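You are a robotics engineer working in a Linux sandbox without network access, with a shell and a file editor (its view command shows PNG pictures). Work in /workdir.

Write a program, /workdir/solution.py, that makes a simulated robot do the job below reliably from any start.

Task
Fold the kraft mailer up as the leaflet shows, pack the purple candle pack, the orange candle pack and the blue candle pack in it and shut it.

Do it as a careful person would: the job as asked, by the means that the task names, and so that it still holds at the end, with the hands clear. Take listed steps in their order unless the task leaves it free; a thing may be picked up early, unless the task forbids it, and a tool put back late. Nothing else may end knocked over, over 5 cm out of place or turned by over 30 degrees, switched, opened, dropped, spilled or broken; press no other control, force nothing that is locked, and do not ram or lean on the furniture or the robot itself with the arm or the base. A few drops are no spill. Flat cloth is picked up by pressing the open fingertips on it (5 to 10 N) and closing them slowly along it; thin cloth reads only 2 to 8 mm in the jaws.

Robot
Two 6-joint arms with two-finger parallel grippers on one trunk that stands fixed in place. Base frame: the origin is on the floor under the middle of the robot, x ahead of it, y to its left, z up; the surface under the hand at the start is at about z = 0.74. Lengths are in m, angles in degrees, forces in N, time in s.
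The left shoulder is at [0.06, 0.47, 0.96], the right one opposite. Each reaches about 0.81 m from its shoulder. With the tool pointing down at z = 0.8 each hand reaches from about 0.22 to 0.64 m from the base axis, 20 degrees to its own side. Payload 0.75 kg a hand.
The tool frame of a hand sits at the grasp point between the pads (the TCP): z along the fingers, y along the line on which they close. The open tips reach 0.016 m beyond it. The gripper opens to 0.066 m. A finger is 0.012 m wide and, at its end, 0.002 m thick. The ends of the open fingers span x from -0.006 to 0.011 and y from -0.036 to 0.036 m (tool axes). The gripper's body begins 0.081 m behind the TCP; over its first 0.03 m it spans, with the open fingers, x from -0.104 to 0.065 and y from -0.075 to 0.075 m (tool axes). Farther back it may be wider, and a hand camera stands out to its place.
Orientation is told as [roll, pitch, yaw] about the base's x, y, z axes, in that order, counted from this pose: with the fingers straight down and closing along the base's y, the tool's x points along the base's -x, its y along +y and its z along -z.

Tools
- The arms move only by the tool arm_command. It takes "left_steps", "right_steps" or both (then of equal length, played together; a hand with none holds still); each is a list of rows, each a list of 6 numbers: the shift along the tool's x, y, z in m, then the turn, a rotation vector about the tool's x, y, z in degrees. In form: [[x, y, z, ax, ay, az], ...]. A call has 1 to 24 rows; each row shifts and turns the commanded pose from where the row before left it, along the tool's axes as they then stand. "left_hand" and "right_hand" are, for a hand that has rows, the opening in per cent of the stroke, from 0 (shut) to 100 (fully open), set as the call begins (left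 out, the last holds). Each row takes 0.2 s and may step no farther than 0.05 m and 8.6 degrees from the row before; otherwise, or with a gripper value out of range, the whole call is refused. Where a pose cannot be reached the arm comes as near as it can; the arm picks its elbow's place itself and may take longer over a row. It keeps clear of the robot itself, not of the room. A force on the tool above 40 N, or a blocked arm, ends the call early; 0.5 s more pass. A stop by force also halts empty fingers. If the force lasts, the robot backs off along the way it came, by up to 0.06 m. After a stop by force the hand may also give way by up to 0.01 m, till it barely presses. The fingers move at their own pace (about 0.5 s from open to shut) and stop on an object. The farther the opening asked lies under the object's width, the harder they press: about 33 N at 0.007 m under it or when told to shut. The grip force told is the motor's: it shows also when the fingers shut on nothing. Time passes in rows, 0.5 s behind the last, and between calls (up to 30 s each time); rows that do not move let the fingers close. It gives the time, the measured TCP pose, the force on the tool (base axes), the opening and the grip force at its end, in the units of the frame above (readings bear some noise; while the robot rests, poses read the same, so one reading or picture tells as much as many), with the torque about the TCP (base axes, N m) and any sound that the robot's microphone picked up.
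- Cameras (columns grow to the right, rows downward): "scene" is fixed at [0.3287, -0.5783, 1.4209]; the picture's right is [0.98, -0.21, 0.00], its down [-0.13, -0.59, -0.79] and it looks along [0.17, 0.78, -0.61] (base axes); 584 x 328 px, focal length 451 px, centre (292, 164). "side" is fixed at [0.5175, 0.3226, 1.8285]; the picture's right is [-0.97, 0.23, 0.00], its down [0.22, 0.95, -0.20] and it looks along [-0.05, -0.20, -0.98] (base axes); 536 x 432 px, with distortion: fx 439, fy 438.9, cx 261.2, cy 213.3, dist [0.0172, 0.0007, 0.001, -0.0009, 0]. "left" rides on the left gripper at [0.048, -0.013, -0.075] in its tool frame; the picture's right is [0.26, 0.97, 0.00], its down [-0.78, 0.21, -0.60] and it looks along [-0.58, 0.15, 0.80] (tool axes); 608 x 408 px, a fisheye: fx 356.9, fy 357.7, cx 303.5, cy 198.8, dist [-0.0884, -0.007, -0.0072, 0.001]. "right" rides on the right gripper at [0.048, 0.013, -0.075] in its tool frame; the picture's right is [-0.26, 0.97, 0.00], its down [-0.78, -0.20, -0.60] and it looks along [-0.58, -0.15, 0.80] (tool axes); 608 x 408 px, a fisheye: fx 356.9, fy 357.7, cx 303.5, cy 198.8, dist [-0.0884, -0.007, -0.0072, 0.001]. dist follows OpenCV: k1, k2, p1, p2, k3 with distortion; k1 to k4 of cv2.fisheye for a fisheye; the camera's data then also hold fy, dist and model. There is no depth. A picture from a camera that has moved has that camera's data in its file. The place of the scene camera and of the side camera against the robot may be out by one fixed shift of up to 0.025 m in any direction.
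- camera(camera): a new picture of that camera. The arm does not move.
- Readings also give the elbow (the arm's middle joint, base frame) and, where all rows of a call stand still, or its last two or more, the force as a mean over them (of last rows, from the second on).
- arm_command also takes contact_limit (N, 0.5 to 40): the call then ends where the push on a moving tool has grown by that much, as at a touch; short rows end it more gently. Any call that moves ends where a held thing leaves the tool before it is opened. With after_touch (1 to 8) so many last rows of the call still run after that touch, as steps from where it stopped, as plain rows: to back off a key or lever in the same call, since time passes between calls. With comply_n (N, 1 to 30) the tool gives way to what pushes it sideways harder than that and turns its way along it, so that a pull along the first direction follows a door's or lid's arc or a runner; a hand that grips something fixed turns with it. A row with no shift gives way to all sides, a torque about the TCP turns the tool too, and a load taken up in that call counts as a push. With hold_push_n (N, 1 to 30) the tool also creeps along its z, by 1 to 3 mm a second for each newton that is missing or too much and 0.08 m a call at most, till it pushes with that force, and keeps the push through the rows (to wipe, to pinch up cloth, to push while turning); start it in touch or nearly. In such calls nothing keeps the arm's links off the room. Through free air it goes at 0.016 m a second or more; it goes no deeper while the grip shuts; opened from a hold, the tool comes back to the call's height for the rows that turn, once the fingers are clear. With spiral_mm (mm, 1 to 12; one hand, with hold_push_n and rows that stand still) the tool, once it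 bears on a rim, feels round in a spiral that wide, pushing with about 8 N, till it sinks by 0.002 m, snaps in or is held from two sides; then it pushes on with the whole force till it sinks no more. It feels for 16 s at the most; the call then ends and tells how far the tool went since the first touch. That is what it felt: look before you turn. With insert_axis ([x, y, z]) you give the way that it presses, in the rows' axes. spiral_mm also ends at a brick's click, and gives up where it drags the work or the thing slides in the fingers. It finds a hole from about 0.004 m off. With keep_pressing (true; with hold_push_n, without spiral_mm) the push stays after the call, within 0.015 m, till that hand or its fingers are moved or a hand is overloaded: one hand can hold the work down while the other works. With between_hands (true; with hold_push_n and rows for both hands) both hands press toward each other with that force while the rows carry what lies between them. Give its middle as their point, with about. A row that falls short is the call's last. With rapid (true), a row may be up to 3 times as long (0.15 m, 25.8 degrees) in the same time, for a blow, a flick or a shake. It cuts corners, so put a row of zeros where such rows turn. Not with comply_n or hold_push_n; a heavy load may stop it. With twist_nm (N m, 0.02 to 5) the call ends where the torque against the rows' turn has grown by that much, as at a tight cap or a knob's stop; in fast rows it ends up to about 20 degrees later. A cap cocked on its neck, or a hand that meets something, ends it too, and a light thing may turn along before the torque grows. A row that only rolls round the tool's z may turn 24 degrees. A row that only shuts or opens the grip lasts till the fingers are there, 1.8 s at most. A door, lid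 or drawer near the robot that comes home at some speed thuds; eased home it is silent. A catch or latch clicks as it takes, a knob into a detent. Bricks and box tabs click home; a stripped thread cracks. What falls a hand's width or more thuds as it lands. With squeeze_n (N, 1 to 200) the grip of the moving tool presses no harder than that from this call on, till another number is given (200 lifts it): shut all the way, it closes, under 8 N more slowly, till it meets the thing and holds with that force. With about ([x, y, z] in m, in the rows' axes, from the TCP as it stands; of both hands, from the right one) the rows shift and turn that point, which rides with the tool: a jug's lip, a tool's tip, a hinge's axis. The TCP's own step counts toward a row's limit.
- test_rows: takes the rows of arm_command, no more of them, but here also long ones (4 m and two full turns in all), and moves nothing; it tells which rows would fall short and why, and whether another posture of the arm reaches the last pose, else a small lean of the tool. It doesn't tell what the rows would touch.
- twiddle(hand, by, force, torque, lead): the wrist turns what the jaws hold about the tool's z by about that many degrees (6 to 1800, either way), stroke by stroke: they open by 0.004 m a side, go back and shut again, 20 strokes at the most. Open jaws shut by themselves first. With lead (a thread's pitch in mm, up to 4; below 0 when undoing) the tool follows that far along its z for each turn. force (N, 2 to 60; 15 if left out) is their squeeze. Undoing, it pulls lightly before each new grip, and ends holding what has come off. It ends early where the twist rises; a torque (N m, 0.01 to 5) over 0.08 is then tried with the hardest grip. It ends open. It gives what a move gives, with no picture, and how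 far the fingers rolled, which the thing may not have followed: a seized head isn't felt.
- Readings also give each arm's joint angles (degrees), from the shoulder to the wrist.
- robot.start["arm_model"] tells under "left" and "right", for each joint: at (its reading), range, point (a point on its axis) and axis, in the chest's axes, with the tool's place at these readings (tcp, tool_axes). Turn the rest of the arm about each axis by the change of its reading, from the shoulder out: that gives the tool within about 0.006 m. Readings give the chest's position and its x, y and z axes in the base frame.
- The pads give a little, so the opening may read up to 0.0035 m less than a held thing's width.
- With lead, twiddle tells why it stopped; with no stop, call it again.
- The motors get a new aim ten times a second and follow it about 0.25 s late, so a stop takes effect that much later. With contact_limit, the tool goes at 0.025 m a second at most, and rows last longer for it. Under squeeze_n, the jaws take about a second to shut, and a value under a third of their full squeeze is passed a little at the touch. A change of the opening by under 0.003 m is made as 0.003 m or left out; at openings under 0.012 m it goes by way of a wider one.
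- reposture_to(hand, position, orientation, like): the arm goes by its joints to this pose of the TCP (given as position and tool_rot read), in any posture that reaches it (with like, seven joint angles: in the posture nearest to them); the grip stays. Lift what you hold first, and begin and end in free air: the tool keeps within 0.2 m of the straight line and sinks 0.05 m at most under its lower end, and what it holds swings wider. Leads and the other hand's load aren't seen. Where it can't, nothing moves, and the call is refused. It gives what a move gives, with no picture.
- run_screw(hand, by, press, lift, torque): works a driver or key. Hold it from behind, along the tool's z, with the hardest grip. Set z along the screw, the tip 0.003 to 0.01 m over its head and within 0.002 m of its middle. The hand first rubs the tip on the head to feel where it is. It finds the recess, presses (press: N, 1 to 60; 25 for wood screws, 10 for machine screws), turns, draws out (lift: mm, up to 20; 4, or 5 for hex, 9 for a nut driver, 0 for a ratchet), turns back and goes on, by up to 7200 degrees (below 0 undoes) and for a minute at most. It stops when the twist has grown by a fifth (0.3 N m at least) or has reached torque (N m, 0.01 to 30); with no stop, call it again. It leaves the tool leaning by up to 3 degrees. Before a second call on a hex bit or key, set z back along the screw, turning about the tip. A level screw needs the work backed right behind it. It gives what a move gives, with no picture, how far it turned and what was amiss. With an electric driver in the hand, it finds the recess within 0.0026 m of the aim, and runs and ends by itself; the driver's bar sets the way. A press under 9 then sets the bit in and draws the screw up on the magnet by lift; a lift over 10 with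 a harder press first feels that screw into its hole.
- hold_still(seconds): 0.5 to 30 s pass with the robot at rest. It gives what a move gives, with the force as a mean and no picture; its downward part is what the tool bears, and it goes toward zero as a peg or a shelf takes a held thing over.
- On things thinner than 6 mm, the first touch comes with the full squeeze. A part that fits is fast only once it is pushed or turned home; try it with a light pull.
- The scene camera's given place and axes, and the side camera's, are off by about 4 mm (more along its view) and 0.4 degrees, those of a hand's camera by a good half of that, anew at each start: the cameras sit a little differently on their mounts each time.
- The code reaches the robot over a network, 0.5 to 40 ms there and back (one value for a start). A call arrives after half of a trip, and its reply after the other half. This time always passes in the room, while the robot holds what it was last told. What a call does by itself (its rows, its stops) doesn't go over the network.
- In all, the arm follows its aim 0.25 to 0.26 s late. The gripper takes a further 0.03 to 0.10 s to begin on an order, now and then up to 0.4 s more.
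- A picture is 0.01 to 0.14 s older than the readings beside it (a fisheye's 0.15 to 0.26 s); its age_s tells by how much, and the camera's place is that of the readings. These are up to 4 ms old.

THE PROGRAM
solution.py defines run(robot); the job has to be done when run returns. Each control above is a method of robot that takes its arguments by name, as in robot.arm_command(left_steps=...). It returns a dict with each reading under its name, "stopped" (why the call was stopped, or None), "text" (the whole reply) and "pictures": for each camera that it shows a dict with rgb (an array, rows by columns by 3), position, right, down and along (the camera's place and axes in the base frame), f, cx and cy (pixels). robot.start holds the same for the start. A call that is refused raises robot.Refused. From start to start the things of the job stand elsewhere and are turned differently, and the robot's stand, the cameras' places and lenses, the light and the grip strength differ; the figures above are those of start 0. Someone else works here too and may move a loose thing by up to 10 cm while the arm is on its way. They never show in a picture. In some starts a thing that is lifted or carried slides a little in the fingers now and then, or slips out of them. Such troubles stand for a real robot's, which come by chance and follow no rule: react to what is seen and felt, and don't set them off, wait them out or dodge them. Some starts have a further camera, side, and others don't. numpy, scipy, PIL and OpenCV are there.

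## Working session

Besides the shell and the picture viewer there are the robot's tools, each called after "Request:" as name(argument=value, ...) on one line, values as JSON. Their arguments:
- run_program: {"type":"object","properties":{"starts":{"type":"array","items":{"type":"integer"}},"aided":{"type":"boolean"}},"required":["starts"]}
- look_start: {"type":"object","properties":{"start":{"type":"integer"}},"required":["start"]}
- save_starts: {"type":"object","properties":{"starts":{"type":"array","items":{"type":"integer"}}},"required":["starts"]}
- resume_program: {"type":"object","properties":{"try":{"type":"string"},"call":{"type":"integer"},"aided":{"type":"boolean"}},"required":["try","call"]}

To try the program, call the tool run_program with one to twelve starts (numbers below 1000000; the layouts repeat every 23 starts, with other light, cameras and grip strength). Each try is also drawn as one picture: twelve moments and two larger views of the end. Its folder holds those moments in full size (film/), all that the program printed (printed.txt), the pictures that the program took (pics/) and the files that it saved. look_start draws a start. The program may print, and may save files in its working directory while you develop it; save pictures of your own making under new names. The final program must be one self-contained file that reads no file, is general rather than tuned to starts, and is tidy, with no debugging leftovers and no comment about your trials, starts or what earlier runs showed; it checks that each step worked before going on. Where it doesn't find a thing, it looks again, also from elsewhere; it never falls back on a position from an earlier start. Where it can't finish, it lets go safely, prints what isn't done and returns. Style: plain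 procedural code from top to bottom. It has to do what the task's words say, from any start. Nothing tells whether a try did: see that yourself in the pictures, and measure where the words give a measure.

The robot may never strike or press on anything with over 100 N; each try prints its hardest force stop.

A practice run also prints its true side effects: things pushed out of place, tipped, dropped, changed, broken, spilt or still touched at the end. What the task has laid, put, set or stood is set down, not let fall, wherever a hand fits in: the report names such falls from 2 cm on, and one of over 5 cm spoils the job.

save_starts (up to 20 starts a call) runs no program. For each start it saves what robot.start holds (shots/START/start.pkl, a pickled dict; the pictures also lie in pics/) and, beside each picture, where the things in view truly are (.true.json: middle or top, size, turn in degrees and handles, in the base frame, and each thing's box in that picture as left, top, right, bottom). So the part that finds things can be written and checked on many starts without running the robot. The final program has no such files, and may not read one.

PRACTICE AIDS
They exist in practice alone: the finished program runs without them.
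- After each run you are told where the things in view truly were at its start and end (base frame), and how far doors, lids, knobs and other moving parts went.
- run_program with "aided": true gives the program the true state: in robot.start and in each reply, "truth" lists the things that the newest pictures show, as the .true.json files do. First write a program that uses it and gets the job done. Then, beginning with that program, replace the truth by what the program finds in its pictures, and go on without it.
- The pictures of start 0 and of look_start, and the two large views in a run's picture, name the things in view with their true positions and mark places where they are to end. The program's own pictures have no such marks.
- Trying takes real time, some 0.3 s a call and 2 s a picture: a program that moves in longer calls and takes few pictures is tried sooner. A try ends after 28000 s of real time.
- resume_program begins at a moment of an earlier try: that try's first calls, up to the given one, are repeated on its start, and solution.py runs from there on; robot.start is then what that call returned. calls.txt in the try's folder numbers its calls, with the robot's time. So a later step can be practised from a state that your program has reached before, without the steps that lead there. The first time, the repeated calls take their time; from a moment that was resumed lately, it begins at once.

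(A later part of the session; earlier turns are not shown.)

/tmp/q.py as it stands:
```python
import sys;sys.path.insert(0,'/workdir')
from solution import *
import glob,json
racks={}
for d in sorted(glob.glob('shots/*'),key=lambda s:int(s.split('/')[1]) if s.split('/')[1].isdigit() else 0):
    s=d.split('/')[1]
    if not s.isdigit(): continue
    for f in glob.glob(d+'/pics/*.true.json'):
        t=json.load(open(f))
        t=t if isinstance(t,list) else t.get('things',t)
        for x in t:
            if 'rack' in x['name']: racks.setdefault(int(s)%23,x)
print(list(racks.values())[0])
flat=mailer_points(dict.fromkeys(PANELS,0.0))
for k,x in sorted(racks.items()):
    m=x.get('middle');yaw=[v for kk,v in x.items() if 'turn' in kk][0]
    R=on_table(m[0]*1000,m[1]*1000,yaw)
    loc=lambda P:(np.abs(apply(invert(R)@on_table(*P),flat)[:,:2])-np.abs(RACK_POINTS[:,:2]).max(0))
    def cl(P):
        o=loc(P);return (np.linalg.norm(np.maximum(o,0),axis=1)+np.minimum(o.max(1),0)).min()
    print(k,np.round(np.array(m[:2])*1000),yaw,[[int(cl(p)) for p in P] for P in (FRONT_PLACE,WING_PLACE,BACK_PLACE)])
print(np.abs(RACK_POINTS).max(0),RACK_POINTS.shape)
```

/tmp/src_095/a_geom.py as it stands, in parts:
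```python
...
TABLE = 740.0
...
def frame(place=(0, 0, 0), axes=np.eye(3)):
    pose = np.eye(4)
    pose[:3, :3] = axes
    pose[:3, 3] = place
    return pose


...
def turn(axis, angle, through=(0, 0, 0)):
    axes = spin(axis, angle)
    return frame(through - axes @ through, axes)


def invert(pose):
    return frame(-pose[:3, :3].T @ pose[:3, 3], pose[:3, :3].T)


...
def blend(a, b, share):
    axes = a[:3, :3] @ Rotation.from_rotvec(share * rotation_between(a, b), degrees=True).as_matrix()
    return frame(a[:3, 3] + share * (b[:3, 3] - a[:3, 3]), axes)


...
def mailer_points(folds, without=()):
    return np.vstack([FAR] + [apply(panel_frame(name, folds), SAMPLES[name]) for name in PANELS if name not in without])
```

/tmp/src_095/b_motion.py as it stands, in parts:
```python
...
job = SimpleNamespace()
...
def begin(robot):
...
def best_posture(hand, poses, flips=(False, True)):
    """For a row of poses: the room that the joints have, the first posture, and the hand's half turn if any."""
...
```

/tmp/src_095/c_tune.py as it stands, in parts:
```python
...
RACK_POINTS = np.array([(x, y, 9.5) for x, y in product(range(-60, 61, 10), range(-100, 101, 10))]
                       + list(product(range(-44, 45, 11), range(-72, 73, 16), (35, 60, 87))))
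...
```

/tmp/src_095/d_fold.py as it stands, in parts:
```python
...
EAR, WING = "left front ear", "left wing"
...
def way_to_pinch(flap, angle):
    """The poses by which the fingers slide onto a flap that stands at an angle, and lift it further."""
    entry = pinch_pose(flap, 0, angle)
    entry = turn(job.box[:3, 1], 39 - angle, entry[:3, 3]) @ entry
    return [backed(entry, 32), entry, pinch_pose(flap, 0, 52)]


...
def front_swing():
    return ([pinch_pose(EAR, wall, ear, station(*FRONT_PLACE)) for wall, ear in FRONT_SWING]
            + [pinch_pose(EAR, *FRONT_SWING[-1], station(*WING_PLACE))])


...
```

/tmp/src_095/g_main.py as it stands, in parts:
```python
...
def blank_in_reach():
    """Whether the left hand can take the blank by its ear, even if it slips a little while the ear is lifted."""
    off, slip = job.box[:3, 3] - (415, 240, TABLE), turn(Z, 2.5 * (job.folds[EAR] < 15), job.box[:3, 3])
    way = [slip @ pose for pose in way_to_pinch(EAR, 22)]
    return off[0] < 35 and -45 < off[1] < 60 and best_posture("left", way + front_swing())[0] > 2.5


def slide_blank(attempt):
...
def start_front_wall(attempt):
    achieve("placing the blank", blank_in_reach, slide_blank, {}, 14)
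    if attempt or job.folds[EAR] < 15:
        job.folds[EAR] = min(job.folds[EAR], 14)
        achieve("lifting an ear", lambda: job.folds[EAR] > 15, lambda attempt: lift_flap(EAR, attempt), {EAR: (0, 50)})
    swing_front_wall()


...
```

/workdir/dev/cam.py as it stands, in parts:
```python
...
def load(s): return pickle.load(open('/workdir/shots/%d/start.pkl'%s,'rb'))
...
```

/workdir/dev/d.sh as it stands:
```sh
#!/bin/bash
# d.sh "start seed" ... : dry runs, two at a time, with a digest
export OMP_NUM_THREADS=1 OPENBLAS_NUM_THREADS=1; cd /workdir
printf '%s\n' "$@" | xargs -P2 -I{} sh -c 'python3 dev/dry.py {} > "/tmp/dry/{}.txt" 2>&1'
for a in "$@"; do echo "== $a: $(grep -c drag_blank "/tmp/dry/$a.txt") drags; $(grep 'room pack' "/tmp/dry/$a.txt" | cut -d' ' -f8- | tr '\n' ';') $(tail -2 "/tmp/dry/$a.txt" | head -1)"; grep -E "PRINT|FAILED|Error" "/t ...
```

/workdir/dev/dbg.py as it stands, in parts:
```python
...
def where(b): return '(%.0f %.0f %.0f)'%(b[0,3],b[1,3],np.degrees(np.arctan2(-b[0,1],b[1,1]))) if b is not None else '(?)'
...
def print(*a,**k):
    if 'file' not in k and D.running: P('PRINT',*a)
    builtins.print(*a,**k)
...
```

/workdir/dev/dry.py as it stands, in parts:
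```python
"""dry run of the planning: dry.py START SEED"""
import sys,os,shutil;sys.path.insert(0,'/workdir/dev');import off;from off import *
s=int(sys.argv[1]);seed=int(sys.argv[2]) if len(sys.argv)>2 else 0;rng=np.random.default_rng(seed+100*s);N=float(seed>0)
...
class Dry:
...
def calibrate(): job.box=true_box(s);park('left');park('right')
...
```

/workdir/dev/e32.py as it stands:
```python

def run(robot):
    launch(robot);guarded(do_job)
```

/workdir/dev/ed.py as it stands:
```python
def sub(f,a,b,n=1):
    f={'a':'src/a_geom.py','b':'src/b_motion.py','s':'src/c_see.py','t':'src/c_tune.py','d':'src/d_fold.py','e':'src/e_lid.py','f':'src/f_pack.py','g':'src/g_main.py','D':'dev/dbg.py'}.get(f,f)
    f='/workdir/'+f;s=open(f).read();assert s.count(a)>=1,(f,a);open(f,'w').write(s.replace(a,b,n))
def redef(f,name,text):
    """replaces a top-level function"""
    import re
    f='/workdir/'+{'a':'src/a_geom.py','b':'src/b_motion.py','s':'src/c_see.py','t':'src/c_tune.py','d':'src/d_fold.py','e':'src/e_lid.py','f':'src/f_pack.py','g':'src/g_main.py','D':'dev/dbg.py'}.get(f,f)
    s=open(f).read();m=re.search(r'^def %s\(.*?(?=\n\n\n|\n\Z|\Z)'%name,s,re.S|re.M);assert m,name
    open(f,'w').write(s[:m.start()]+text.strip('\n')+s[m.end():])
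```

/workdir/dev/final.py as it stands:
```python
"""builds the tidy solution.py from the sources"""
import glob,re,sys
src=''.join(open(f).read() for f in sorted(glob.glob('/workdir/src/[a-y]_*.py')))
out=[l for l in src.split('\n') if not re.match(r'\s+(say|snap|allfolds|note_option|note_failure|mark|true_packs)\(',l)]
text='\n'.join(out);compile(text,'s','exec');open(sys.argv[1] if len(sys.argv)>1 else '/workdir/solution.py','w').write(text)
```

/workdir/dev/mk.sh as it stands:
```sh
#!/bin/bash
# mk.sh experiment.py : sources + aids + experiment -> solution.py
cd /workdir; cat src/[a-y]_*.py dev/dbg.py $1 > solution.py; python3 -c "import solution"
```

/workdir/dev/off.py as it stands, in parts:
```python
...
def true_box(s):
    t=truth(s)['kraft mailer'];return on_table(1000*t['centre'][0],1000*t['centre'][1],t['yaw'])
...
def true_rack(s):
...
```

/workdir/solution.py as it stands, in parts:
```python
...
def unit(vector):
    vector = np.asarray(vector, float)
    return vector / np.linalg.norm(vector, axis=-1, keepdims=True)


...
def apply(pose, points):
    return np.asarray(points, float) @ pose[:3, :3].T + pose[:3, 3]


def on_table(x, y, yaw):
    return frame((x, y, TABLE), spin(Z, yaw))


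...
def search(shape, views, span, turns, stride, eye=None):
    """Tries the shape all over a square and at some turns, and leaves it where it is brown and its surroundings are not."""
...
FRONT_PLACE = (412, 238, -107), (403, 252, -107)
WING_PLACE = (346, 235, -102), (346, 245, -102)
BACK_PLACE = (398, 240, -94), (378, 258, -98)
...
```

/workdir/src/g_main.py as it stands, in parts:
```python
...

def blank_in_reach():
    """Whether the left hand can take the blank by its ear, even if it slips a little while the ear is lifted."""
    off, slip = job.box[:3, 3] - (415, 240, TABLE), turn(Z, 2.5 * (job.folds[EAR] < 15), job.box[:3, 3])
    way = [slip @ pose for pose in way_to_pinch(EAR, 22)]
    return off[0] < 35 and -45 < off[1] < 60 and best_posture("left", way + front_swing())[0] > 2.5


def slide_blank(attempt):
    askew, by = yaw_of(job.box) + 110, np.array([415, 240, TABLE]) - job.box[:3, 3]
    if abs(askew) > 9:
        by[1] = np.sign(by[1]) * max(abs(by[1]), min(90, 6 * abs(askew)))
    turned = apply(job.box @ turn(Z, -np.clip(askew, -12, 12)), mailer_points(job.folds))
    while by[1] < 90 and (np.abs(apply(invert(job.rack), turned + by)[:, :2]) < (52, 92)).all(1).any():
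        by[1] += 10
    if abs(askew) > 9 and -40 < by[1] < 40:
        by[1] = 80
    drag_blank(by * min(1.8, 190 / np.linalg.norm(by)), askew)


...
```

```bash
cd /workdir && sed -i "s/m=x.get('middle');yaw=.*/m=x['centre'];yaw=x['yaw']/" /tmp/q.py && python3 /tmp/q.py; for r in 085_start14 086_start14 092_start37 093_start37; do echo $r; grep -i "rack" runs/$r/out.txt | head -8 | cut -c1-160; done; sed -n 1,80p dev/dbg.py
```

```text
{'name': 'order rack', 'centre': [0.368, -0.09, 0.756], 'size': [0.12, 0.2, 0.033], 'yaw': -89.0, 'tilt': 0, 'foot_top_z': [0.74, 0.773], 'box': [234, 96, 320, 156]}
0 [368. -90.] -89.0 [[24, 38], [21, 31], [26, 43]]
1 [ 383. -220.] 174.0 [[114, 127], [105, 115], [118, 134]]
2 [ 381. -311.] -90.0 [[246, 260], [241, 251], [248, 265]]
3 [ 322. -327.] -179.0 [[221, 235], [217, 227], [226, 240]]
4 [ 360. -103.] -81.0 [[32, 47], [35, 45], [28, 50]]
5 [356. -86.] -105.0 [[26, 37], [7, 17], [21, 34]]
7 [ 369. -162.] -79.0 [[90, 106], [95, 104], [85, 108]]
8 [ 352. -152.] -99.0 [[90, 103], [79, 89], [91, 108]]
9 [350. -94.] -96.0 [[32, 45], [23, 33], [36, 52]]
10 [ 379. -104.] -91.0 [[39, 53], [34, 44], [42, 58]]
11 [ 370. -167.] -94.0 [[102, 116], [95, 105], [108, 122]]
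12 [ 433. -210.] -88.0 [[146, 160], [143, 153], [147, 165]]
13 [ 376. -103.] -95.0 [[38, 51], [30, 40], [43, 58]]
14 [429. -77.] -30.0 [[11, 26], [31, 40], [-22, 17]]
15 [ 336. -131.] -94.0 [[69, 82], [62, 72], [75, 88]]
16 [ 364. -259.] -90.0 [[194, 208], [189, 199], [196, 213]]
17 [ 396. -159.] 46.0 [[46, 57], [43, 52], [48, 63]]
18 [ 355. -109.] 96.0 [[40, 54], [40, 50], [38, 58]]
19 [ 346. -125.] -88.0 [[58, 72], [55, 65], [59, 77]]
20 [ 373. -101.] -97.0 [[37, 50], [27, 37], [40, 56]]
21 [ 347. -111.] -94.0 [[48, 62], [41, 51], [54, 68]]
22 [ 355. -292.] -102.0 [[227, 239], [214, 224], [225, 241]]
[ 60. 100.  87.] (543, 3)
085_start14
#115 t188 [1] rack (428 -75 -30) (429 -77 -30) 95 0.85
#743 t1148 [79] rack (430 -79 -31) (430 -80 -31) 97 0.86
#748 t1153 rack still True 65 0.78
086_start14
#115 t185 [1] rack (428 -75 -30) (429 -77 -30) 96 0.85
#736 t1131 [73] rack (416 -117 -19) (416 -119 -19) 96 0.86
#741 t1136 rack still True 64 0.77
#780 t1182 [80] rack (416 -117 -19) (416 -119 -19) 95 0.86
#785 t1187 rack still True 57 0.80
#824 t1233 [87] rack (416 -117 -19) (416 -120 -19) 95 0.85
#829 t1237 rack still True 64 1.00
092_start37
#125 t198 [1] rack (429 -74 -30) (429 -77 -30) 106 0.89
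#830 t1245 [77] rack (430 -76 -32) (431 -78 -32) 104 0.91
#836 t1250 rack still True 160 0.91
#899 t1326 [86] rack (431 -75 -32) (431 -78 -32) 108 0.96
#905 t1330 rack still True 127 0.89
#968 t1404 [95] rack (430 -76 -31) (430 -79 -32) 105 0.93
#987 t1425 [97] rack (430 -76 -31) (430 -79 -32) 108 0.96
#1006 t1446 [99] rack (430 -76 -31) (430 -79 -32) 110 0.97
093_start37
#125 t197 [1] rack (428 -74 -30) (429 -77 -30) 105 0.88
#810 t1223 [74] rack (431 -77 -32) (432 -79 -32) 102 0.89
#816 t1228 rack still True 169 0.92
#879 t1303 [83] rack (432 -77 -32) (432 -79 -32) 104 0.91
#885 t1308 rack still True 123 0.90
#948 t1382 [92] rack (432 -76 -32) (432 -78 -33) 112 1.00
#954 t1387 rack still True 102 0.99
# development aids, appended to the sources
import os,pickle,time,sys,traceback
np.set_printoptions(precision=1,suppress=True,linewidth=200)
OFF={3:{'left':[-0.5,-0.1,0.1,0.2,-1.4,0.3],'right':[0.6,0.3,-0.2,-2.2,0.9,-1.1]},22:{'left':[-1.3,.8,-.5,4.5,.6,.7],'right':[1.4,.1,-.3,-2.2,-1.7,.3]},12:{'left':[-.2,-.2,.2,-1.3,-2.3,-2],'right':[-1.1,-.1,-.1,3.2,-.1,2.1]}}
D=SimpleNamespace(n=0,log=[],out=None,t0=time.time(),pic=0,truth=None,aided=True,running=False,tilt=0,agreed=(0,0))
def P(*a):
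    if D.out is None: D.out=open('out.txt','w')
    print('#%d t%.0f'%(D.n,job.reading['clock']),*a,file=D.out,flush=True)
class Counted:
    def __init__(s,r): s.r=r;s.start=r.start;s.Refused=r.Refused
    def __getattr__(s,k):
        def f(**kw):
            r=getattr(s.r,k)(**kw);D.n+=1
            if k=='camera': D.pic=D.n;D.truth=r.get('truth')
            if k!='camera':
                e=[l for l in r['text'].split('\n') if l and not l.startswith(('left','right','chest','clock','truth','stops so'))]
                if e or r['stopped']: P('  !!',k,r['stopped'],e)
            return r
        return f
def short(k): return {'left':'L','right':'R'}.get(k.split()[0],'')+''.join(w[:2] for w in k.split() if w not in SIDES)
def tname(n):
    n=n[13:].replace('outer wall','outer').replace('inner wall','inner').replace('wall top','top').replace(' wall','').replace('lid wing','wing').replace('tuck flap','tuck')
    return n
def told(truths):
    """the truth of some pictures as (box pose, folds), in the job's own (maybe mirrored) frame"""
    box,f,ax,packs=None,{},{},{}
    for tr in truths:
        for t in tr or []:
            if t['name']=='kraft mailer': box=on_table(1000*t['centre'][0],1000*t['centre'][1],t['yaw']);D.tilt=t.get('tilt',0)
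            elif t['name']=='candle pack': packs[tuple(t['centre'])]=t
            elif 'now' in t and t['name'].startswith('kraft'): f[tname(t['name'])]=t['now'];ax[tname(t['name'])]=np.array(t['axis'])
    D.packs=list(packs.values())
    if box is not None:
        lid=None
        for n,a in ax.items():
            a=box[:3,:3].T@a;s=SIDES.get(n.split()[0],0)
            if 'back ear' in n: f.setdefault('back',np.degrees(np.arctan2(-s*a[2],-s*a[1])))
            if 'front ear' in n: f.setdefault('front',np.degrees(np.arctan2(s*a[2],-s*a[1])))
            if 'wing' in n: lid=np.degrees(np.arctan2(-s*a[2],-s*a[1]))
        if lid is not None and 'back' in f: f.setdefault('lid',wrap(lid-f['back']))
    if job.box is not None and np.linalg.det(job.box)<0:
        f={(k.replace('left','@').replace('right','left').replace('@','right')):v for k,v in f.items()}
        if box is not None: box=box@np.diag([-1,1,1,1])
    return box,f
def where(b): return '(%.0f %.0f %.0f)'%(b[0,3],b[1,3],np.degrees(np.arctan2(-b[0,1],b[1,1]))) if b is not None else '(?)'
def snap(cam,tag=''):
    if not D.aided or cam not in job.robot.start['pictures']: return
    r=job.robot.camera(camera=cam);box,f=told([r.get('truth')])
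    D.log.append(dict(tag=tag,views=[dict(name=cam,call=D.pic)]))
    P('[%d]'%(len(D.log)-1),'~'+tag,where(box),'TILT%d'%D.tilt if D.tilt>1 else '',' '.join('%s=%.0f'%(short(k),f[k]) for k in PANELS if abs(f.get(k,0))>2.5 and (abs(f[k]-job.folds[k])>3.5)))
_view_of,_locate_mailer,_agreement,_solve_calibration,_find_rack=view_of,locate_mailer,agreement,solve_calibration,find_rack
def view_of(name,picture):
    v=_view_of(name,picture);v.call=D.pic;v.truth=D.truth;return v
def agreement(shape,views):
    D.agreed=_agreement(shape,views);return D.agreed
def keep(tag,views,**more):
    D.log.append(dict(tag=tag,views=[dict(name=v.name,call=v.call,picture={k:x for k,x in v.picture.items() if k!='rgb'},given=v.given,read=v.read,gaps=v.gaps,truth=v.truth) for v in views],
        off={h:arms[h].offset.copy() for h in HANDS},mounts={k:v.copy() for k,v in job.mounts.items()},box=job.box,folds=dict(job.folds),**more))
def locate_mailer(views,doubts,*a):
    keep('look',views,doubts=doubts);before=job.box;t0=time.process_time();ok=_locate_mailer(views,doubts,*a);box,f=told([v.truth for v in views]);D.log[-1].update(box2=job.box,folds2=dict(job.folds))
    d=invert(before)@job.box;err=''
    if box is not None:
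        e=job.box[:2,3]-box[:2,3]-job.gauge;err='E(%.0f %.0f %.0f)%s'%(*e,yaw_of(invert(box)@job.box),' TILT%d'%D.tilt if D.tilt>1 else '')
    P('[%d]'%(len(D.log)-1),'LOOK' if doubts else 'look','' if ok else 'FAILED',where(job.box),'d(%.0f %.0f %.0f)'%(d[0,3],d[1,3],yaw_of(d)),err,'%d %.2f'%D.agreed,
      ' '.join('%s=%.0f%s'%(short(k)+'*'*(k not in doubts),job.folds[k],'/%.0f'%f[k] if k in f else '') for k in PANELS if k in doubts or abs(f.get(k,job.folds[k])-job.folds[k])>5.5),'%.0fs'%(time.process_time()-t0) if doubts else '')
    return ok
def solve_calibration(views):
    keep('calibration',views);w=_solve_calibration(views);box,f=told([v.truth for v in views]);job.gauge=job.box[:2,3]-box[:2,3] if box is not None else np.zeros(2)
    P('[%d] calibrated'%(len(D.log)-1),len(views),'slip %.1f'%w,where(job.box),'gauge',job.gauge,*[arms[h].offset for h in HANDS]);return w
def find_rack():
    v=_find_rack();keep('rack',[v],rack=job.rack);t=[t for t in v.truth or [] if t['name']=='order rack']
    P('[%d] rack'%(len(D.log)-1),where(job.rack),t and where(on_table(1000*t[0]['centre'][0],1000*t[0]['centre'][1],t[0]['yaw'])),'%d %.2f'%D.agreed);return v
_rack_still_there=rack_still_there
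def rack_still_there():
    r=_rack_still_there();P('rack still',r,'%d %.2f'%D.agreed);return r
import builtins
def print(*a,**k):
    if 'file' not in k and D.running: P('PRINT',*a)
    builtins.print(*a,**k)
def launch(robot,side=None):
```

```bash
cd /workdir && python3 - <<'E'
import glob,re,numpy as np,sys
sys.path.insert(0,'.')
from solution import *
rows={0:[],1:[],2:[]}
for f in sorted(glob.glob('runs/0[89]*_start*/out.txt')):
    L=open(f).read().split('\n');k=0
    for i,l in enumerate(L):
        if 'entered' in l and k<2:
            m=[re.search(r'look +(?:FAILED )?\((\S+) (\S+) (\S+)\)',x) for x in L[i+1:i+6]];m=[x for x in m if x]
            if m: rows[2*k].append((f[5:16],[float(v) for v in m[0].groups()]))
            if k==0:
                m=[re.search(r'LOOK +(?:FAILED )?\((\S+) (\S+) (\S+)\)',x) for x in L[i+1:i+14]];m=[x for x in m if x]
                if m: rows[1].append((f[5:16],[float(v) for v in m[0].groups()]))
            k+=1
for k,P in zip(rows,(FRONT_PLACE,WING_PLACE,BACK_PLACE)):
    a=np.array([r[1] for r in rows[k]]);print(P,len(a));print(np.percentile(a,(2,10,50,90,98),axis=0))
    tip=np.array([apply(on_table(*p),(239,48,0))[:2] for p in a]);print('tip',apply(on_table(*P[0]),(239,48,0))[:2],apply(on_table(*P[1]),(239,48,0))[:2]);print(np.percentile(tip,(2,10,50,90,98),axis=0))
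    print([r for r in rows[k] if r[0].endswith(('t14','t37','t5/'))])
import json
c=json.load(open('runs/095_start106/pics/268_side.json'))
def back(u,v):
    d=np.array(c['along'])+(u-c['cx'])/c['f']*np.array(c['right'])+(v-c['cy'])/c['f']*np.array(c['down']);p=np.array(c['position']);return 1000*(p+d*(0.743-p[2])/d[2])[:2]
for n,a,b in ((268,(192,78),(249,292)),(320,(207,92),(245,313))):
    A,B=back(*a),back(*b);d=unit(B-A);print(n,B,(A+B)/2-48*np.array([-d[1],d[0]]),np.degrees(np.arctan2(d[1],d[0])),np.linalg.norm(B-A))
print(apply(on_table(429,-77,-30),[(-60,100,0),(60,100,0),(-60,-100,0)]))
E
```

```text
((412, 238, -107), (403, 252, -107)) 86
[[ 407.   234.  -108. ]
 [ 409.   235.  -108. ]
 [ 412.   237.  -107. ]
 [ 415.   239.  -107. ]
 [ 415.3  244.  -106. ]]
tip [388.02579086  -4.5906785 ] [379.02579086   9.4093215 ]
[[379.49565113  -8.5906785 ]
 [382.29565113  -7.5906785 ]
 [388.02579086  -5.5906785 ]
 [391.02579086  -3.5906785 ]
 [395.56323336   1.4093215 ]]
[('082_start14', [414.0, 239.0, -107.0]), ('083_start14', [407.0, 244.0, -107.0]), ('083_start5/', [413.0, 237.0, -107.0]), ('085_start14', [409.0, 244.0, -107.0]), ('085_start5/', [412.0, 237.0, -107.0]), ('086_start14', [415.0, 246.0, -105.0]), ('086_start5/', [411.0, 238.0, -107.0]), ('092_start37', [407.0, 243.0, -107.0]), ('093_start37', [407.0, 244.0, -107.0])]
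((346, 235, -102), (346, 245, -102)) 86
[[ 344.   231.7 -104. ]
 [ 345.   232.  -104. ]
 [ 348.   235.  -102. ]
 [ 351.   238.  -101. ]
 [ 354.   243.3 -101. ]]
tip [343.26019073  -8.75703773] [343.26019073   1.24296227]
[[338.75486181 -12.05703773]
 [339.75486181 -11.51292957]
 [344.13332593  -8.75703773]
 [349.38747282  -5.76772862]
 [351.51475491  -0.38380528]]
[('082_start14', [350.0, 233.0, -104.0]), ('083_start14', [353.0, 235.0, -104.0]), ('083_start5/', [351.0, 245.0, -103.0]), ('085_start14', [351.0, 233.0, -104.0]), ('085_start5/', [351.0, 244.0, -104.0]), ('086_start14', [353.0, 234.0, -104.0]), ('086_start5/', [351.0, 240.0, -104.0]), ('092_start37', [345.0, 235.0, -102.0]), ('093_start37', [348.0, 232.0, -102.0])]
((398, 240, -94), (378, 258, -98)) 85
[[376.68 236.68 -98.32]
 [393.   237.   -95.  ]
 [396.   239.   -94.  ]
 [398.   241.   -94.  ]
 [398.64 257.   -94.  ]]
tip [429.21127719  -1.76611875] [392.27049617  14.64562272]
[[388.59072242  -5.76611875]
 [420.38712299  -4.76611875]
 [426.21127719  -2.76611875]
 [429.21127719  -0.76611875]
 [429.85127719  13.64562272]]
[('082_start14', [386.0, 237.0, -102.0]), ('083_start14', [377.0, 257.0, -98.0]), ('083_start5/', [396.0, 240.0, -95.0]), ('085_start14', [376.0, 257.0, -98.0]), ('085_start5/', [397.0, 241.0, -95.0]), ('086_start14', [377.0, 256.0, -98.0]), ('086_start5/', [397.0, 237.0, -95.0]), ('092_start37', [377.0, 260.0, -98.0]), ('093_start37', [375.0, 256.0, -99.0])]
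268 [417.9463004   20.39010181] [413.14015666 264.99219333] -100.18913664372877 479.7886292646866
320 [393.17080241 -13.57049116] [409.70765471 230.11349602] -105.21603662377542 478.9628507141206
[[ 427.03847577   39.60254038  740.        ]
 [ 530.96152423  -20.39745962  740.        ]
 [ 327.03847577 -133.60254038  740.        ]]
```

```bash
cd /workdir && cat > /tmp/p.py <<'E'
import sys;sys.path.insert(0,'/workdir/dev')
from ed import *
redef('t','station','''def room_to_rack(place):
    points = mailer_points(job.folds)
    return cKDTree(job.obstacles[:, :2]).query(apply(place, points[points[:, 2] < 90])[:, :2])[0].min()


def station(usual, clear):
    """The place at which to work: the usual one (x, y, yaw), or one toward the other if the rack is in the way."""
    return max((on_table(*place) for place in np.linspace(usual, clear, 4)), key=lambda place: min(20, room_to_rack(place)))


def passes_rack(place, room):
    """Whether the mailer keeps off the rack as it slides straight to a place, and has that much room there."""
    return all(room_to_rack(blend(job.box, place, share)) > share * room for share in np.linspace(0.4, 1, 4))
''')
redef('g','blank_in_reach','''def blank_in_reach():
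    """Whether the left hand can take the blank to its place by the ear, even if it slips a little while the ear is lifted."""
    off, slip = job.box[:3, 3] - (415, 240, TABLE), turn(Z, 2.5 * (job.folds[EAR] < 15), job.box[:3, 3])
    way, place = [slip @ pose for pose in way_to_pinch(EAR, 22)], station(*FRONT_PLACE)
    room = 0.6 * min(20, room_to_rack(place)) - 2
    return (off[0] < 35 and -45 < off[1] < 60 and room_to_rack(job.box) > room / 2 and passes_rack(place, room)
            and best_posture("left", way + front_swing())[0] > 2.5)
''')
sub('g','''    turned = apply(job.box @ turn(Z, -np.clip(askew, -12, 12)), mailer_points(job.folds))
    while by[1] < 90 and (np.abs(apply(invert(job.rack), turned + by)[:, :2]) < (52, 92)).all(1).any():
''','''    while by[1] < 90 and not all(passes_rack(frame(by) @ job.box @ turn(Z, angle), 15) for angle in (0, -np.clip(askew, -12, 12))):
''')
E
python3 /tmp/p.py; grep -n "station(" src/*.py; grep -n "drag" -A14 dev/dry.py | head -60; dev/mk.sh dev/e32.py; time dev/d.sh "14 0" "14 1" "0 0" "5 0" "9 0" "20 0"
```

```text
src/c_tune.py:248:def station(usual, clear):
src/d_fold.py:269:    return ([pinch_pose(EAR, wall, ear, station(*FRONT_PLACE)) for wall, ear in FRONT_SWING]
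src/d_fold.py:270:            + [pinch_pose(EAR, *FRONT_SWING[-1], station(*WING_PLACE))])
src/d_fold.py:276:    job.box = station(*FRONT_PLACE)
src/d_fold.py:283:    move("left", [station(*WING_PLACE) @ invert(job.box) @ goal_of("left")], 20)
src/d_fold.py:284:    job.box = station(*WING_PLACE)
src/d_fold.py:291:    take_flap(WING, [pinch_pose(WING, wall, wing, station(*BACK_PLACE)) for wall, wing in BACK_SWING])
src/d_fold.py:292:    job.box = job.place = station(*BACK_PLACE)
src/g_main.py:35:    way, place = [slip @ pose for pose in way_to_pinch(EAR, 22)], station(*FRONT_PLACE)
src/g_main.py:220:    place_mailer(station(*PACK_PLACE))
src/g_main.py:254:    place_mailer(station(*SHUT_PLACE))
41:def dragged(by,askew): job.box=turn(Z,-np.clip(askew,-12,12)*min(1,np.linalg.norm(by)/170),apply(job.box,(0,20,0)))@job.box
42:after('drag_blank',dragged)
43-after('swing_front_wall',lambda:job.folds.update({'front':51,EAR:27}))
44-after('swing_back_wall',lambda:job.folds.update({"back":76,"lid":1,WING:-2}))
45-after('guard_front',lambda:0)
46-after('crease_wall',lambda end,*a:job.folds.update({end:92 if end=='back' else 87}))
47-for n in 'pin clamp_front raise_edge sweep_back_ear pinch_front_ear right_front_wall roll_side press_side carry_mailer twist_flap pinch_wing take_pack lay_pack shut_lid'.split(): after(n,lambda *a:0)
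48-_best=best_option
49-def best_option(hand,options,plan,least):
50-    options=list(options);D.seen=[]
51-    try:
52-        r=_best(hand,options,plan,least);P('   room',*['%s:%.0f/%.0f'%x for x in D.seen if np.isfinite(x[2])][-1:]);return r
53-    except Trouble:
54-        try: survey(hand,options,plan)
55-        except Trouble: pass
56-        raise Exception('no room')
== 14 0: 6 drags;  #623 t1433 real 89
#623 t1433 PRINT The mailer is folded, packed and shut.
== 14 1: 6 drags;  #629 t1444 real 89
#629 t1444 PRINT The mailer is folded, packed and shut.
== 0 0: 6 drags;  #630 t1461 real 94
#630 t1461 PRINT The mailer is folded, packed and shut.
== 5 0: 5 drags;  #624 t1454 real 92
#624 t1454 PRINT The mailer is folded, packed and shut.
== 9 0: 5 drags;  #627 t1457 real 90
#627 t1457 PRINT The mailer is folded, packed and shut.
== 20 0: 5 drags;  #624 t1452 real 89
#624 t1452 PRINT The mailer is folded, packed and shut.
real	4m33.711s
user	8m25.658s
sys	0m34.562s
```

```bash
cd /workdir && sed -n 1,41p dev/dry.py; for r in 093_start37 092_start37 086_start14; do grep -E "LOOK" runs/$r/out.txt | head -10 | cut -c1-90; echo; done
```

```text
"""dry run of the planning: dry.py START SEED"""
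import sys,os,shutil;sys.path.insert(0,'/workdir/dev');import off;from off import *
s=int(sys.argv[1]);seed=int(sys.argv[2]) if len(sys.argv)>2 else 0;rng=np.random.default_rng(seed+100*s);N=float(seed>0)
d='/tmp/dry/%d_%d'%(s,seed);shutil.rmtree(d,ignore_errors=True);os.makedirs(d);os.chdir(d)
class Dry:
    Refused=KeyError
    def __init__(s,st): s.start=load(st);s.start.pop('truth',0)
    def reply(s,dt):
        r=dict(job.reading);r.pop('pictures',0);r['clock']=r['clock']+dt;r['stopped']=None;r['text']=''
        for h in HANDS:
            q=arms[h].goal;p=forward(h,q)@frame(-TIP)
            r[h+'_position']=p[:3,3]/1000;r[h+'_tool_rot']=Rotation.from_matrix(p[:3,:3]@DOWN).as_euler('xyz',degrees=True);r[h+'_joint angles']=np.insert(q*JOINT_SIGN[h],2,0)
            r[h+'_contact_force']=-arms[h].push/.8
        return r
    def arm_command(s,**k):
        n=len(k.get('left_steps') or k.get('right_steps'));r=s.reply(.5+.2*n)
        for h in HANDS:
            if h+'_hand' in k: r[h+'_finger_gap']=max(.016 if k.get('squeeze_n')==PACK_SQUEEZE else .005,k[h+'_hand']*.00066)
            for row in k.get(h+'_steps',[]): assert np.linalg.norm(row[:3])<=.05 and np.linalg.norm(row[3:])<=8.6,row
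        return r
    def reposture_to(s,hand,like,**k): return s.reply(3)
    def hold_still(s,seconds): return s.reply(seconds)
_feel=feel_packs
def feel(x,f): _feel(x,f);job.box=job.box@shift(y=9);P('felt');return job.laid
off.feel_packs=feel
def calibrate(): job.box=true_box(s);park('left');park('right')
def locate_rack(views,pose,span):
    return SimpleNamespace(pose=true_rack(s))
TYPICAL={'swing_front_wall':{'front':51,EAR:27},'swing_back_wall':{"back":76,"lid":1,WING:-2},'raise_edge':{},'sweep_back_ear':{}}
def locate_mailer(views,doubts,*a):
    if doubts or D.moved:
        job.box=job.box@frame((*rng.normal(0,2.5*N,2),0),spin(Z,rng.normal(0,N)));D.moved=False
    for k in doubts: job.folds[k]+=rng.normal(0,1.5*N)
    return True
D.moved=False
def after(name,f):
    g=getattr(off,name)
    def w(*a,**k):
        t0=time.time();r=g(*a,**k);f(*a);D.moved=True;P(name,where(job.box),'%.0fs'%(time.time()-t0));return r
    setattr(off,name,w)
def dragged(by,askew): job.box=turn(Z,-np.clip(askew,-12,12)*min(1,np.linalg.norm(by)/170),apply(job.box,(0,20,0)))@job.box
#277 t362 [15] LOOK  (416 292 -105) d(7 -0 0) E(-0 -0 0) 917 0.98 Lfrea=25/27 1s
#318 t427 [19] LOOK  (348 232 -102) d(3 3 -0) E(-1 -0 -0) 865 0.92 fr=51/52 Lfrea=28/26 2s
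#359 t490 [22] LOOK  (347 230 -102) d(1 1 0) E(1 -0 -0) 954 0.93 Lwi=29 1s
#391 t546 [26] LOOK  (371 258 -97) d(-1 -5 2) E(0 0 0) 587 0.95 ba=73/72 li=1/1 Lwi=-3/-3 
#412 t589 [29] LOOK  (368 257 -96) d(1 -3 1) E(0 -0 0) 575 0.92 ba=90/89 li=1/1 Lbaea=-17 
#445 t648 [33] LOOK  (369 255 -96) d(-1 2 -1) E(0 -0 -0) 558 0.91 fr=88/88 li=0/1 Lfrea=-2
#473 t694 [37] LOOK  (367 253 -96) d(-0 0 0) E(-1 0 1) 602 0.95 ba=73/73 li=1/1 Lbaea=93 2
#493 t731 [40] LOOK  (367 252 -96) d(1 0 0) E(1 -1 -0) 574 0.93 ba=89/90 li=4/2 Lbaea=94 2
#514 t762 [43] LOOK  (367 253 -96) d(-0 1 0) E(0 -1 -0) 584 0.92 fr=88/88 li=4/2 Lfrea=96 
#578 t855 [50] LOOK  (363 251 -94) d(-0 -0 0) E(-1 -0 1) 475 0.96 li=-1/0 Lou=89 Lto=87 Li

#274 t361 [15] LOOK  (416 285 -106) d(5 -1 1) E(0 -1 0) 910 0.98 Lfrea=26/29 1s
#315 t425 [19] LOOK  (345 235 -102) d(1 -1 -0) E(-0 -0 -0) 877 0.93 fr=51/52 Lfrea=29/27 2
#357 t490 [22] LOOK  (344 234 -102) d(1 1 0) E(0 -0 0) 945 0.93 Lwi=30 1s
#389 t546 [26] LOOK  (374 262 -97) d(-2 -3 2) E(1 1 0) 530 0.96 ba=76/75 li=1/1 Lwi=-3/-2 
#410 t588 [29] LOOK  (372 261 -96) d(1 -3 1) E(0 -1 0) 563 0.92 ba=90/89 li=-0/1 Lbaea=-16
#440 t644 [33] LOOK  (376 257 -97) d(1 5 -2) E(0 -1 -0) 560 0.94 fr=86/86 li=-0/1 Lfrea=-3
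#470 t692 [37] LOOK  (373 252 -97) d(0 0 0) E(0 -0 -0) 595 0.98 ba=75/74 li=0/1 Lbaea=92 2
#490 t730 [40] LOOK  (373 251 -97) d(1 -0 0) E(1 -1 0) 580 0.95 ba=89/89 li=3/2 Lbaea=92 2
#511 t760 [43] LOOK  (373 251 -97) d(-1 1 -0) E(1 -1 -0) 573 0.98 fr=87/86 li=1/1 Lfrea=97
#577 t854 [50] LOOK  (366 249 -95) d(-0 -1 0) E(-0 -1 -0) 509 0.90 li=2/1 Lou=89 Lto=87 Li

#256 t352 [15] LOOK  (418 276 -101) d(1 -3 2) E(1 -0 0) 566 0.98 Lfrea=30/31 1s
#292 t406 [19] LOOK  (353 234 -104) d(0 3 0) E(1 -1 0) 559 0.94 fr=49/50 Lfrea=28/28 2s
#331 t463 [22] LOOK  (350 233 -103) d(2 1 1) E(0 0 0) 554 0.92 Lwi=39 1s
#360 t518 [26] LOOK  (376 257 -97) d(-1 -1 1) E(1 0 -0) 298 0.96 ba=75/74 li=2/1 Lwi=10/-2
#378 t558 [29] LOOK  (374 257 -96) d(1 -2 1) E(1 -0 1) 262 0.92 ba=89/89 Lbaea=-15 Lwi*=10
#406 t610 [33] LOOK  (377 254 -97) d(1 4 -1) E(2 -0 -0) 269 0.88 fr=87/88 Lfrea=-3 Lwi*=10
#434 t658 [37] LOOK  (374 251 -97) d(1 0 0) E(1 -0 -0) 304 0.93 ba=72/72 Lbaea=95 Lwi*=10/
#450 t684 [40] LOOK  (374 250 -97) d(3 -1 0) E(1 -1 -0) 363 0.94 ba=88/89 Lbaea=91 Lwi*=10
#466 t711 [43] LOOK  (375 250 -98) d(-0 1 -1) E(1 -1 0) 268 0.93 fr=87/88 Lfrea=96 Lwi*=10
#527 t800 [50] LOOK  (371 245 -96) d(1 1 -0) E(1 -1 1) 209 0.82 Lwi*=10/-0 Lou=88 Lto=84 L
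```

```bash
cd /workdir && cat > dev/mc.py <<'E'
"""Monte Carlo of the blank's placing: mc.py LAYOUT COUNT"""
import sys,os;sys.path.insert(0,'/workdir/dev')
s,n=int(sys.argv[1]),int(sys.argv[2]);sys.argv=['',str(s),'0']
src=open('/workdir/dev/dry.py').read().split("def dragged")[0]
exec(src)
D.running=False
robot=Dry(s);begin(robot);job.gauge=np.zeros(2);calibrate()
job.rack=true_rack(s);job.obstacles=apply(job.rack,RACK_POINTS)
out=[]
for k in range(n):
    rng=np.random.default_rng(k);job.box=true_box(s);least=[99];count=0;trail=[]
    def drag(by,askew):
        new=frame(by*rng.uniform(.25,.62)+(*rng.normal(0,4,2),0))@turn(Z,-np.clip(askew,-12,12)*min(1,np.linalg.norm(by)/170)*rng.uniform(0,1.3)+rng.normal(0,1.5),apply(job.box,(0,20,0)))@job.box
        least.append(min(room_to_rack(blend(job.box,new,x)) for x in (.3,.6,1)));job.box=new;trail.append(where(new))
    off.drag_blank=drag
    while not blank_in_reach() and count<20: slide_blank(count);count+=1
    out.append((count,int(min(least))))
    if count>11: builtins.print(*trail)
builtins.print(s,out)
E
export OMP_NUM_THREADS=1 OPENBLAS_NUM_THREADS=1; time (printf '%s\n' 14 0 5 9 17 16 | xargs -P2 -I{} python3 dev/mc.py {} 20)
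```

```text
(424 357 -53) (415 288 -56) (417 346 -66) (420 324 -70) (417 363 -70) (416 334 -75) (415 393 -86) (413 321 -90) (414 369 -96) (407 301 -98) (411 348 -98) (411 320 -109) (410 248 -111)
14 [(9, 25), (7, 34), (9, 11), (9, 16), (8, 17), (10, 16), (8, 26), (11, 24), (9, 21), (6, 14), (10, 18), (7, 11), (10, 17), (10, 10), (5, 24), (11, 15), (8, 42), (10, 29), (13, 18), (9, 21)]
(419 225 -56) (418 279 -61) (423 245 -67) (415 335 -72) (413 270 -86) (421 230 -89) (414 285 -92) (414 260 -94) (418 324 -98) (415 268 -101) (419 350 -103) (411 277 -105)
(415 240 -54) (413 309 -56) (417 262 -66) (419 299 -73) (417 259 -73) (415 307 -80) (415 260 -89) (413 338 -93) (414 291 -100) (407 233 -102) (411 239 -97) (412 288 -112)
0 [(8, 19), (7, 27), (7, 10), (8, 26), (9, 17), (9, 24), (8, 29), (10, 29), (8, 15), (7, 19), (10, 22), (6, 22), (9, 26), (8, 23), (6, 19), (12, 19), (11, 30), (9, 29), (12, 18), (8, 20)]
5 [(8, 26), (5, 29), (7, 45), (8, 26), (7, 25), (8, 25), (8, 23), (8, 23), (8, 16), (7, 22), (8, 18), (6, 25), (9, 28), (8, 24), (6, 17), (10, 16), (7, 29), (8, 10), (9, 40), (8, 24)]
9 [(7, 24), (6, 43), (6, 14), (5, 16), (7, 23), (7, 22), (5, 35), (7, 23), (6, 43), (5, 24), (7, 20), (6, 15), (6, 25), (6, 32), (4, 47), (6, 19), (7, 35), (7, 35), (7, 37), (8, 30)]
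16 [(7, 69), (5, 63), (6, 61), (5, 56), (6, 75), (6, 70), (4, 61), (6, 67), (6, 57), (5, 68), (6, 73), (5, 59), (7, 61), (5, 73), (4, 67), (5, 67), (5, 67), (5, 69), (8, 65), (7, 64)]
17 [(7, 30), (5, 29), (6, 9), (5, 17), (6, 23), (6, 21), (4, 29), (7, 32), (6, 50), (5, 32), (7, 25), (6, 6), (6, 37), (6, 30), (4, 44), (6, 34), (6, 33), (8, 12), (8, 35), (7, 28)]
real	1m38.475s
user	3m6.071s
sys	0m0.328s
```

```bash
cd /workdir && sed -i 's/blank_in_reach, slide_blank, {}, 14)/blank_in_reach, slide_blank, {}, 20)/' src/g_main.py && python3 dev/final.py && python3 -c "import solution" && diff /tmp/solution_095.py solution.py
```

```text
1134a1135,1139
> def room_to_rack(place):
>     points = mailer_points(job.folds)
>     return cKDTree(job.obstacles[:, :2]).query(apply(place, points[points[:, 2] < 90])[:, :2])[0].min()
> 
> 
1137,1139c1142,1147
<     rack, points = cKDTree(job.obstacles[:, :2]), mailer_points(job.folds)
<     places = [on_table(*place) for place in np.linspace(usual, clear, 4)]
<     return max(places, key=lambda place: min(12, rack.query(apply(place, points[points[:, 2] < 90])[:, :2])[0].min()))
---
>     return max((on_table(*place) for place in np.linspace(usual, clear, 4)), key=lambda place: min(20, room_to_rack(place)))
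> 
> 
> def passes_rack(place, room):
>     """Whether the mailer keeps off the rack as it slides straight to a place, and has that much room there."""
>     return all(room_to_rack(blend(job.box, place, share)) > share * room for share in np.linspace(0.4, 1, 4))
1930c1938
<     """Whether the left hand can take the blank by its ear, even if it slips a little while the ear is lifted."""
---
>     """Whether the left hand can take the blank to its place by the ear, even if it slips a little while the ear is lifted."""
1932,1933c1940,1943
<     way = [slip @ pose for pose in way_to_pinch(EAR, 22)]
<     return off[0] < 35 and -45 < off[1] < 60 and best_posture("left", way + front_swing())[0] > 2.5
---
>     way, place = [slip @ pose for pose in way_to_pinch(EAR, 22)], station(*FRONT_PLACE)
>     room = 0.6 * min(20, room_to_rack(place)) - 2
>     return (off[0] < 35 and -45 < off[1] < 60 and room_to_rack(job.box) > room / 2 and passes_rack(place, room)
>             and best_posture("left", way + front_swing())[0] > 2.5)
1940,1941c1950
<     turned = apply(job.box @ turn(Z, -np.clip(askew, -12, 12)), mailer_points(job.folds))
<     while by[1] < 90 and (np.abs(apply(invert(job.rack), turned + by)[:, :2]) < (52, 92)).all(1).any():
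---
>     while by[1] < 90 and not all(passes_rack(frame(by) @ job.box @ turn(Z, angle), 15) for angle in (0, -np.clip(askew, -12, 12))):
1957c1966
<     achieve("placing the blank", blank_in_reach, slide_blank, {}, 14)
---
>     achieve("placing the blank", blank_in_reach, slide_blank, {}, 20)
```

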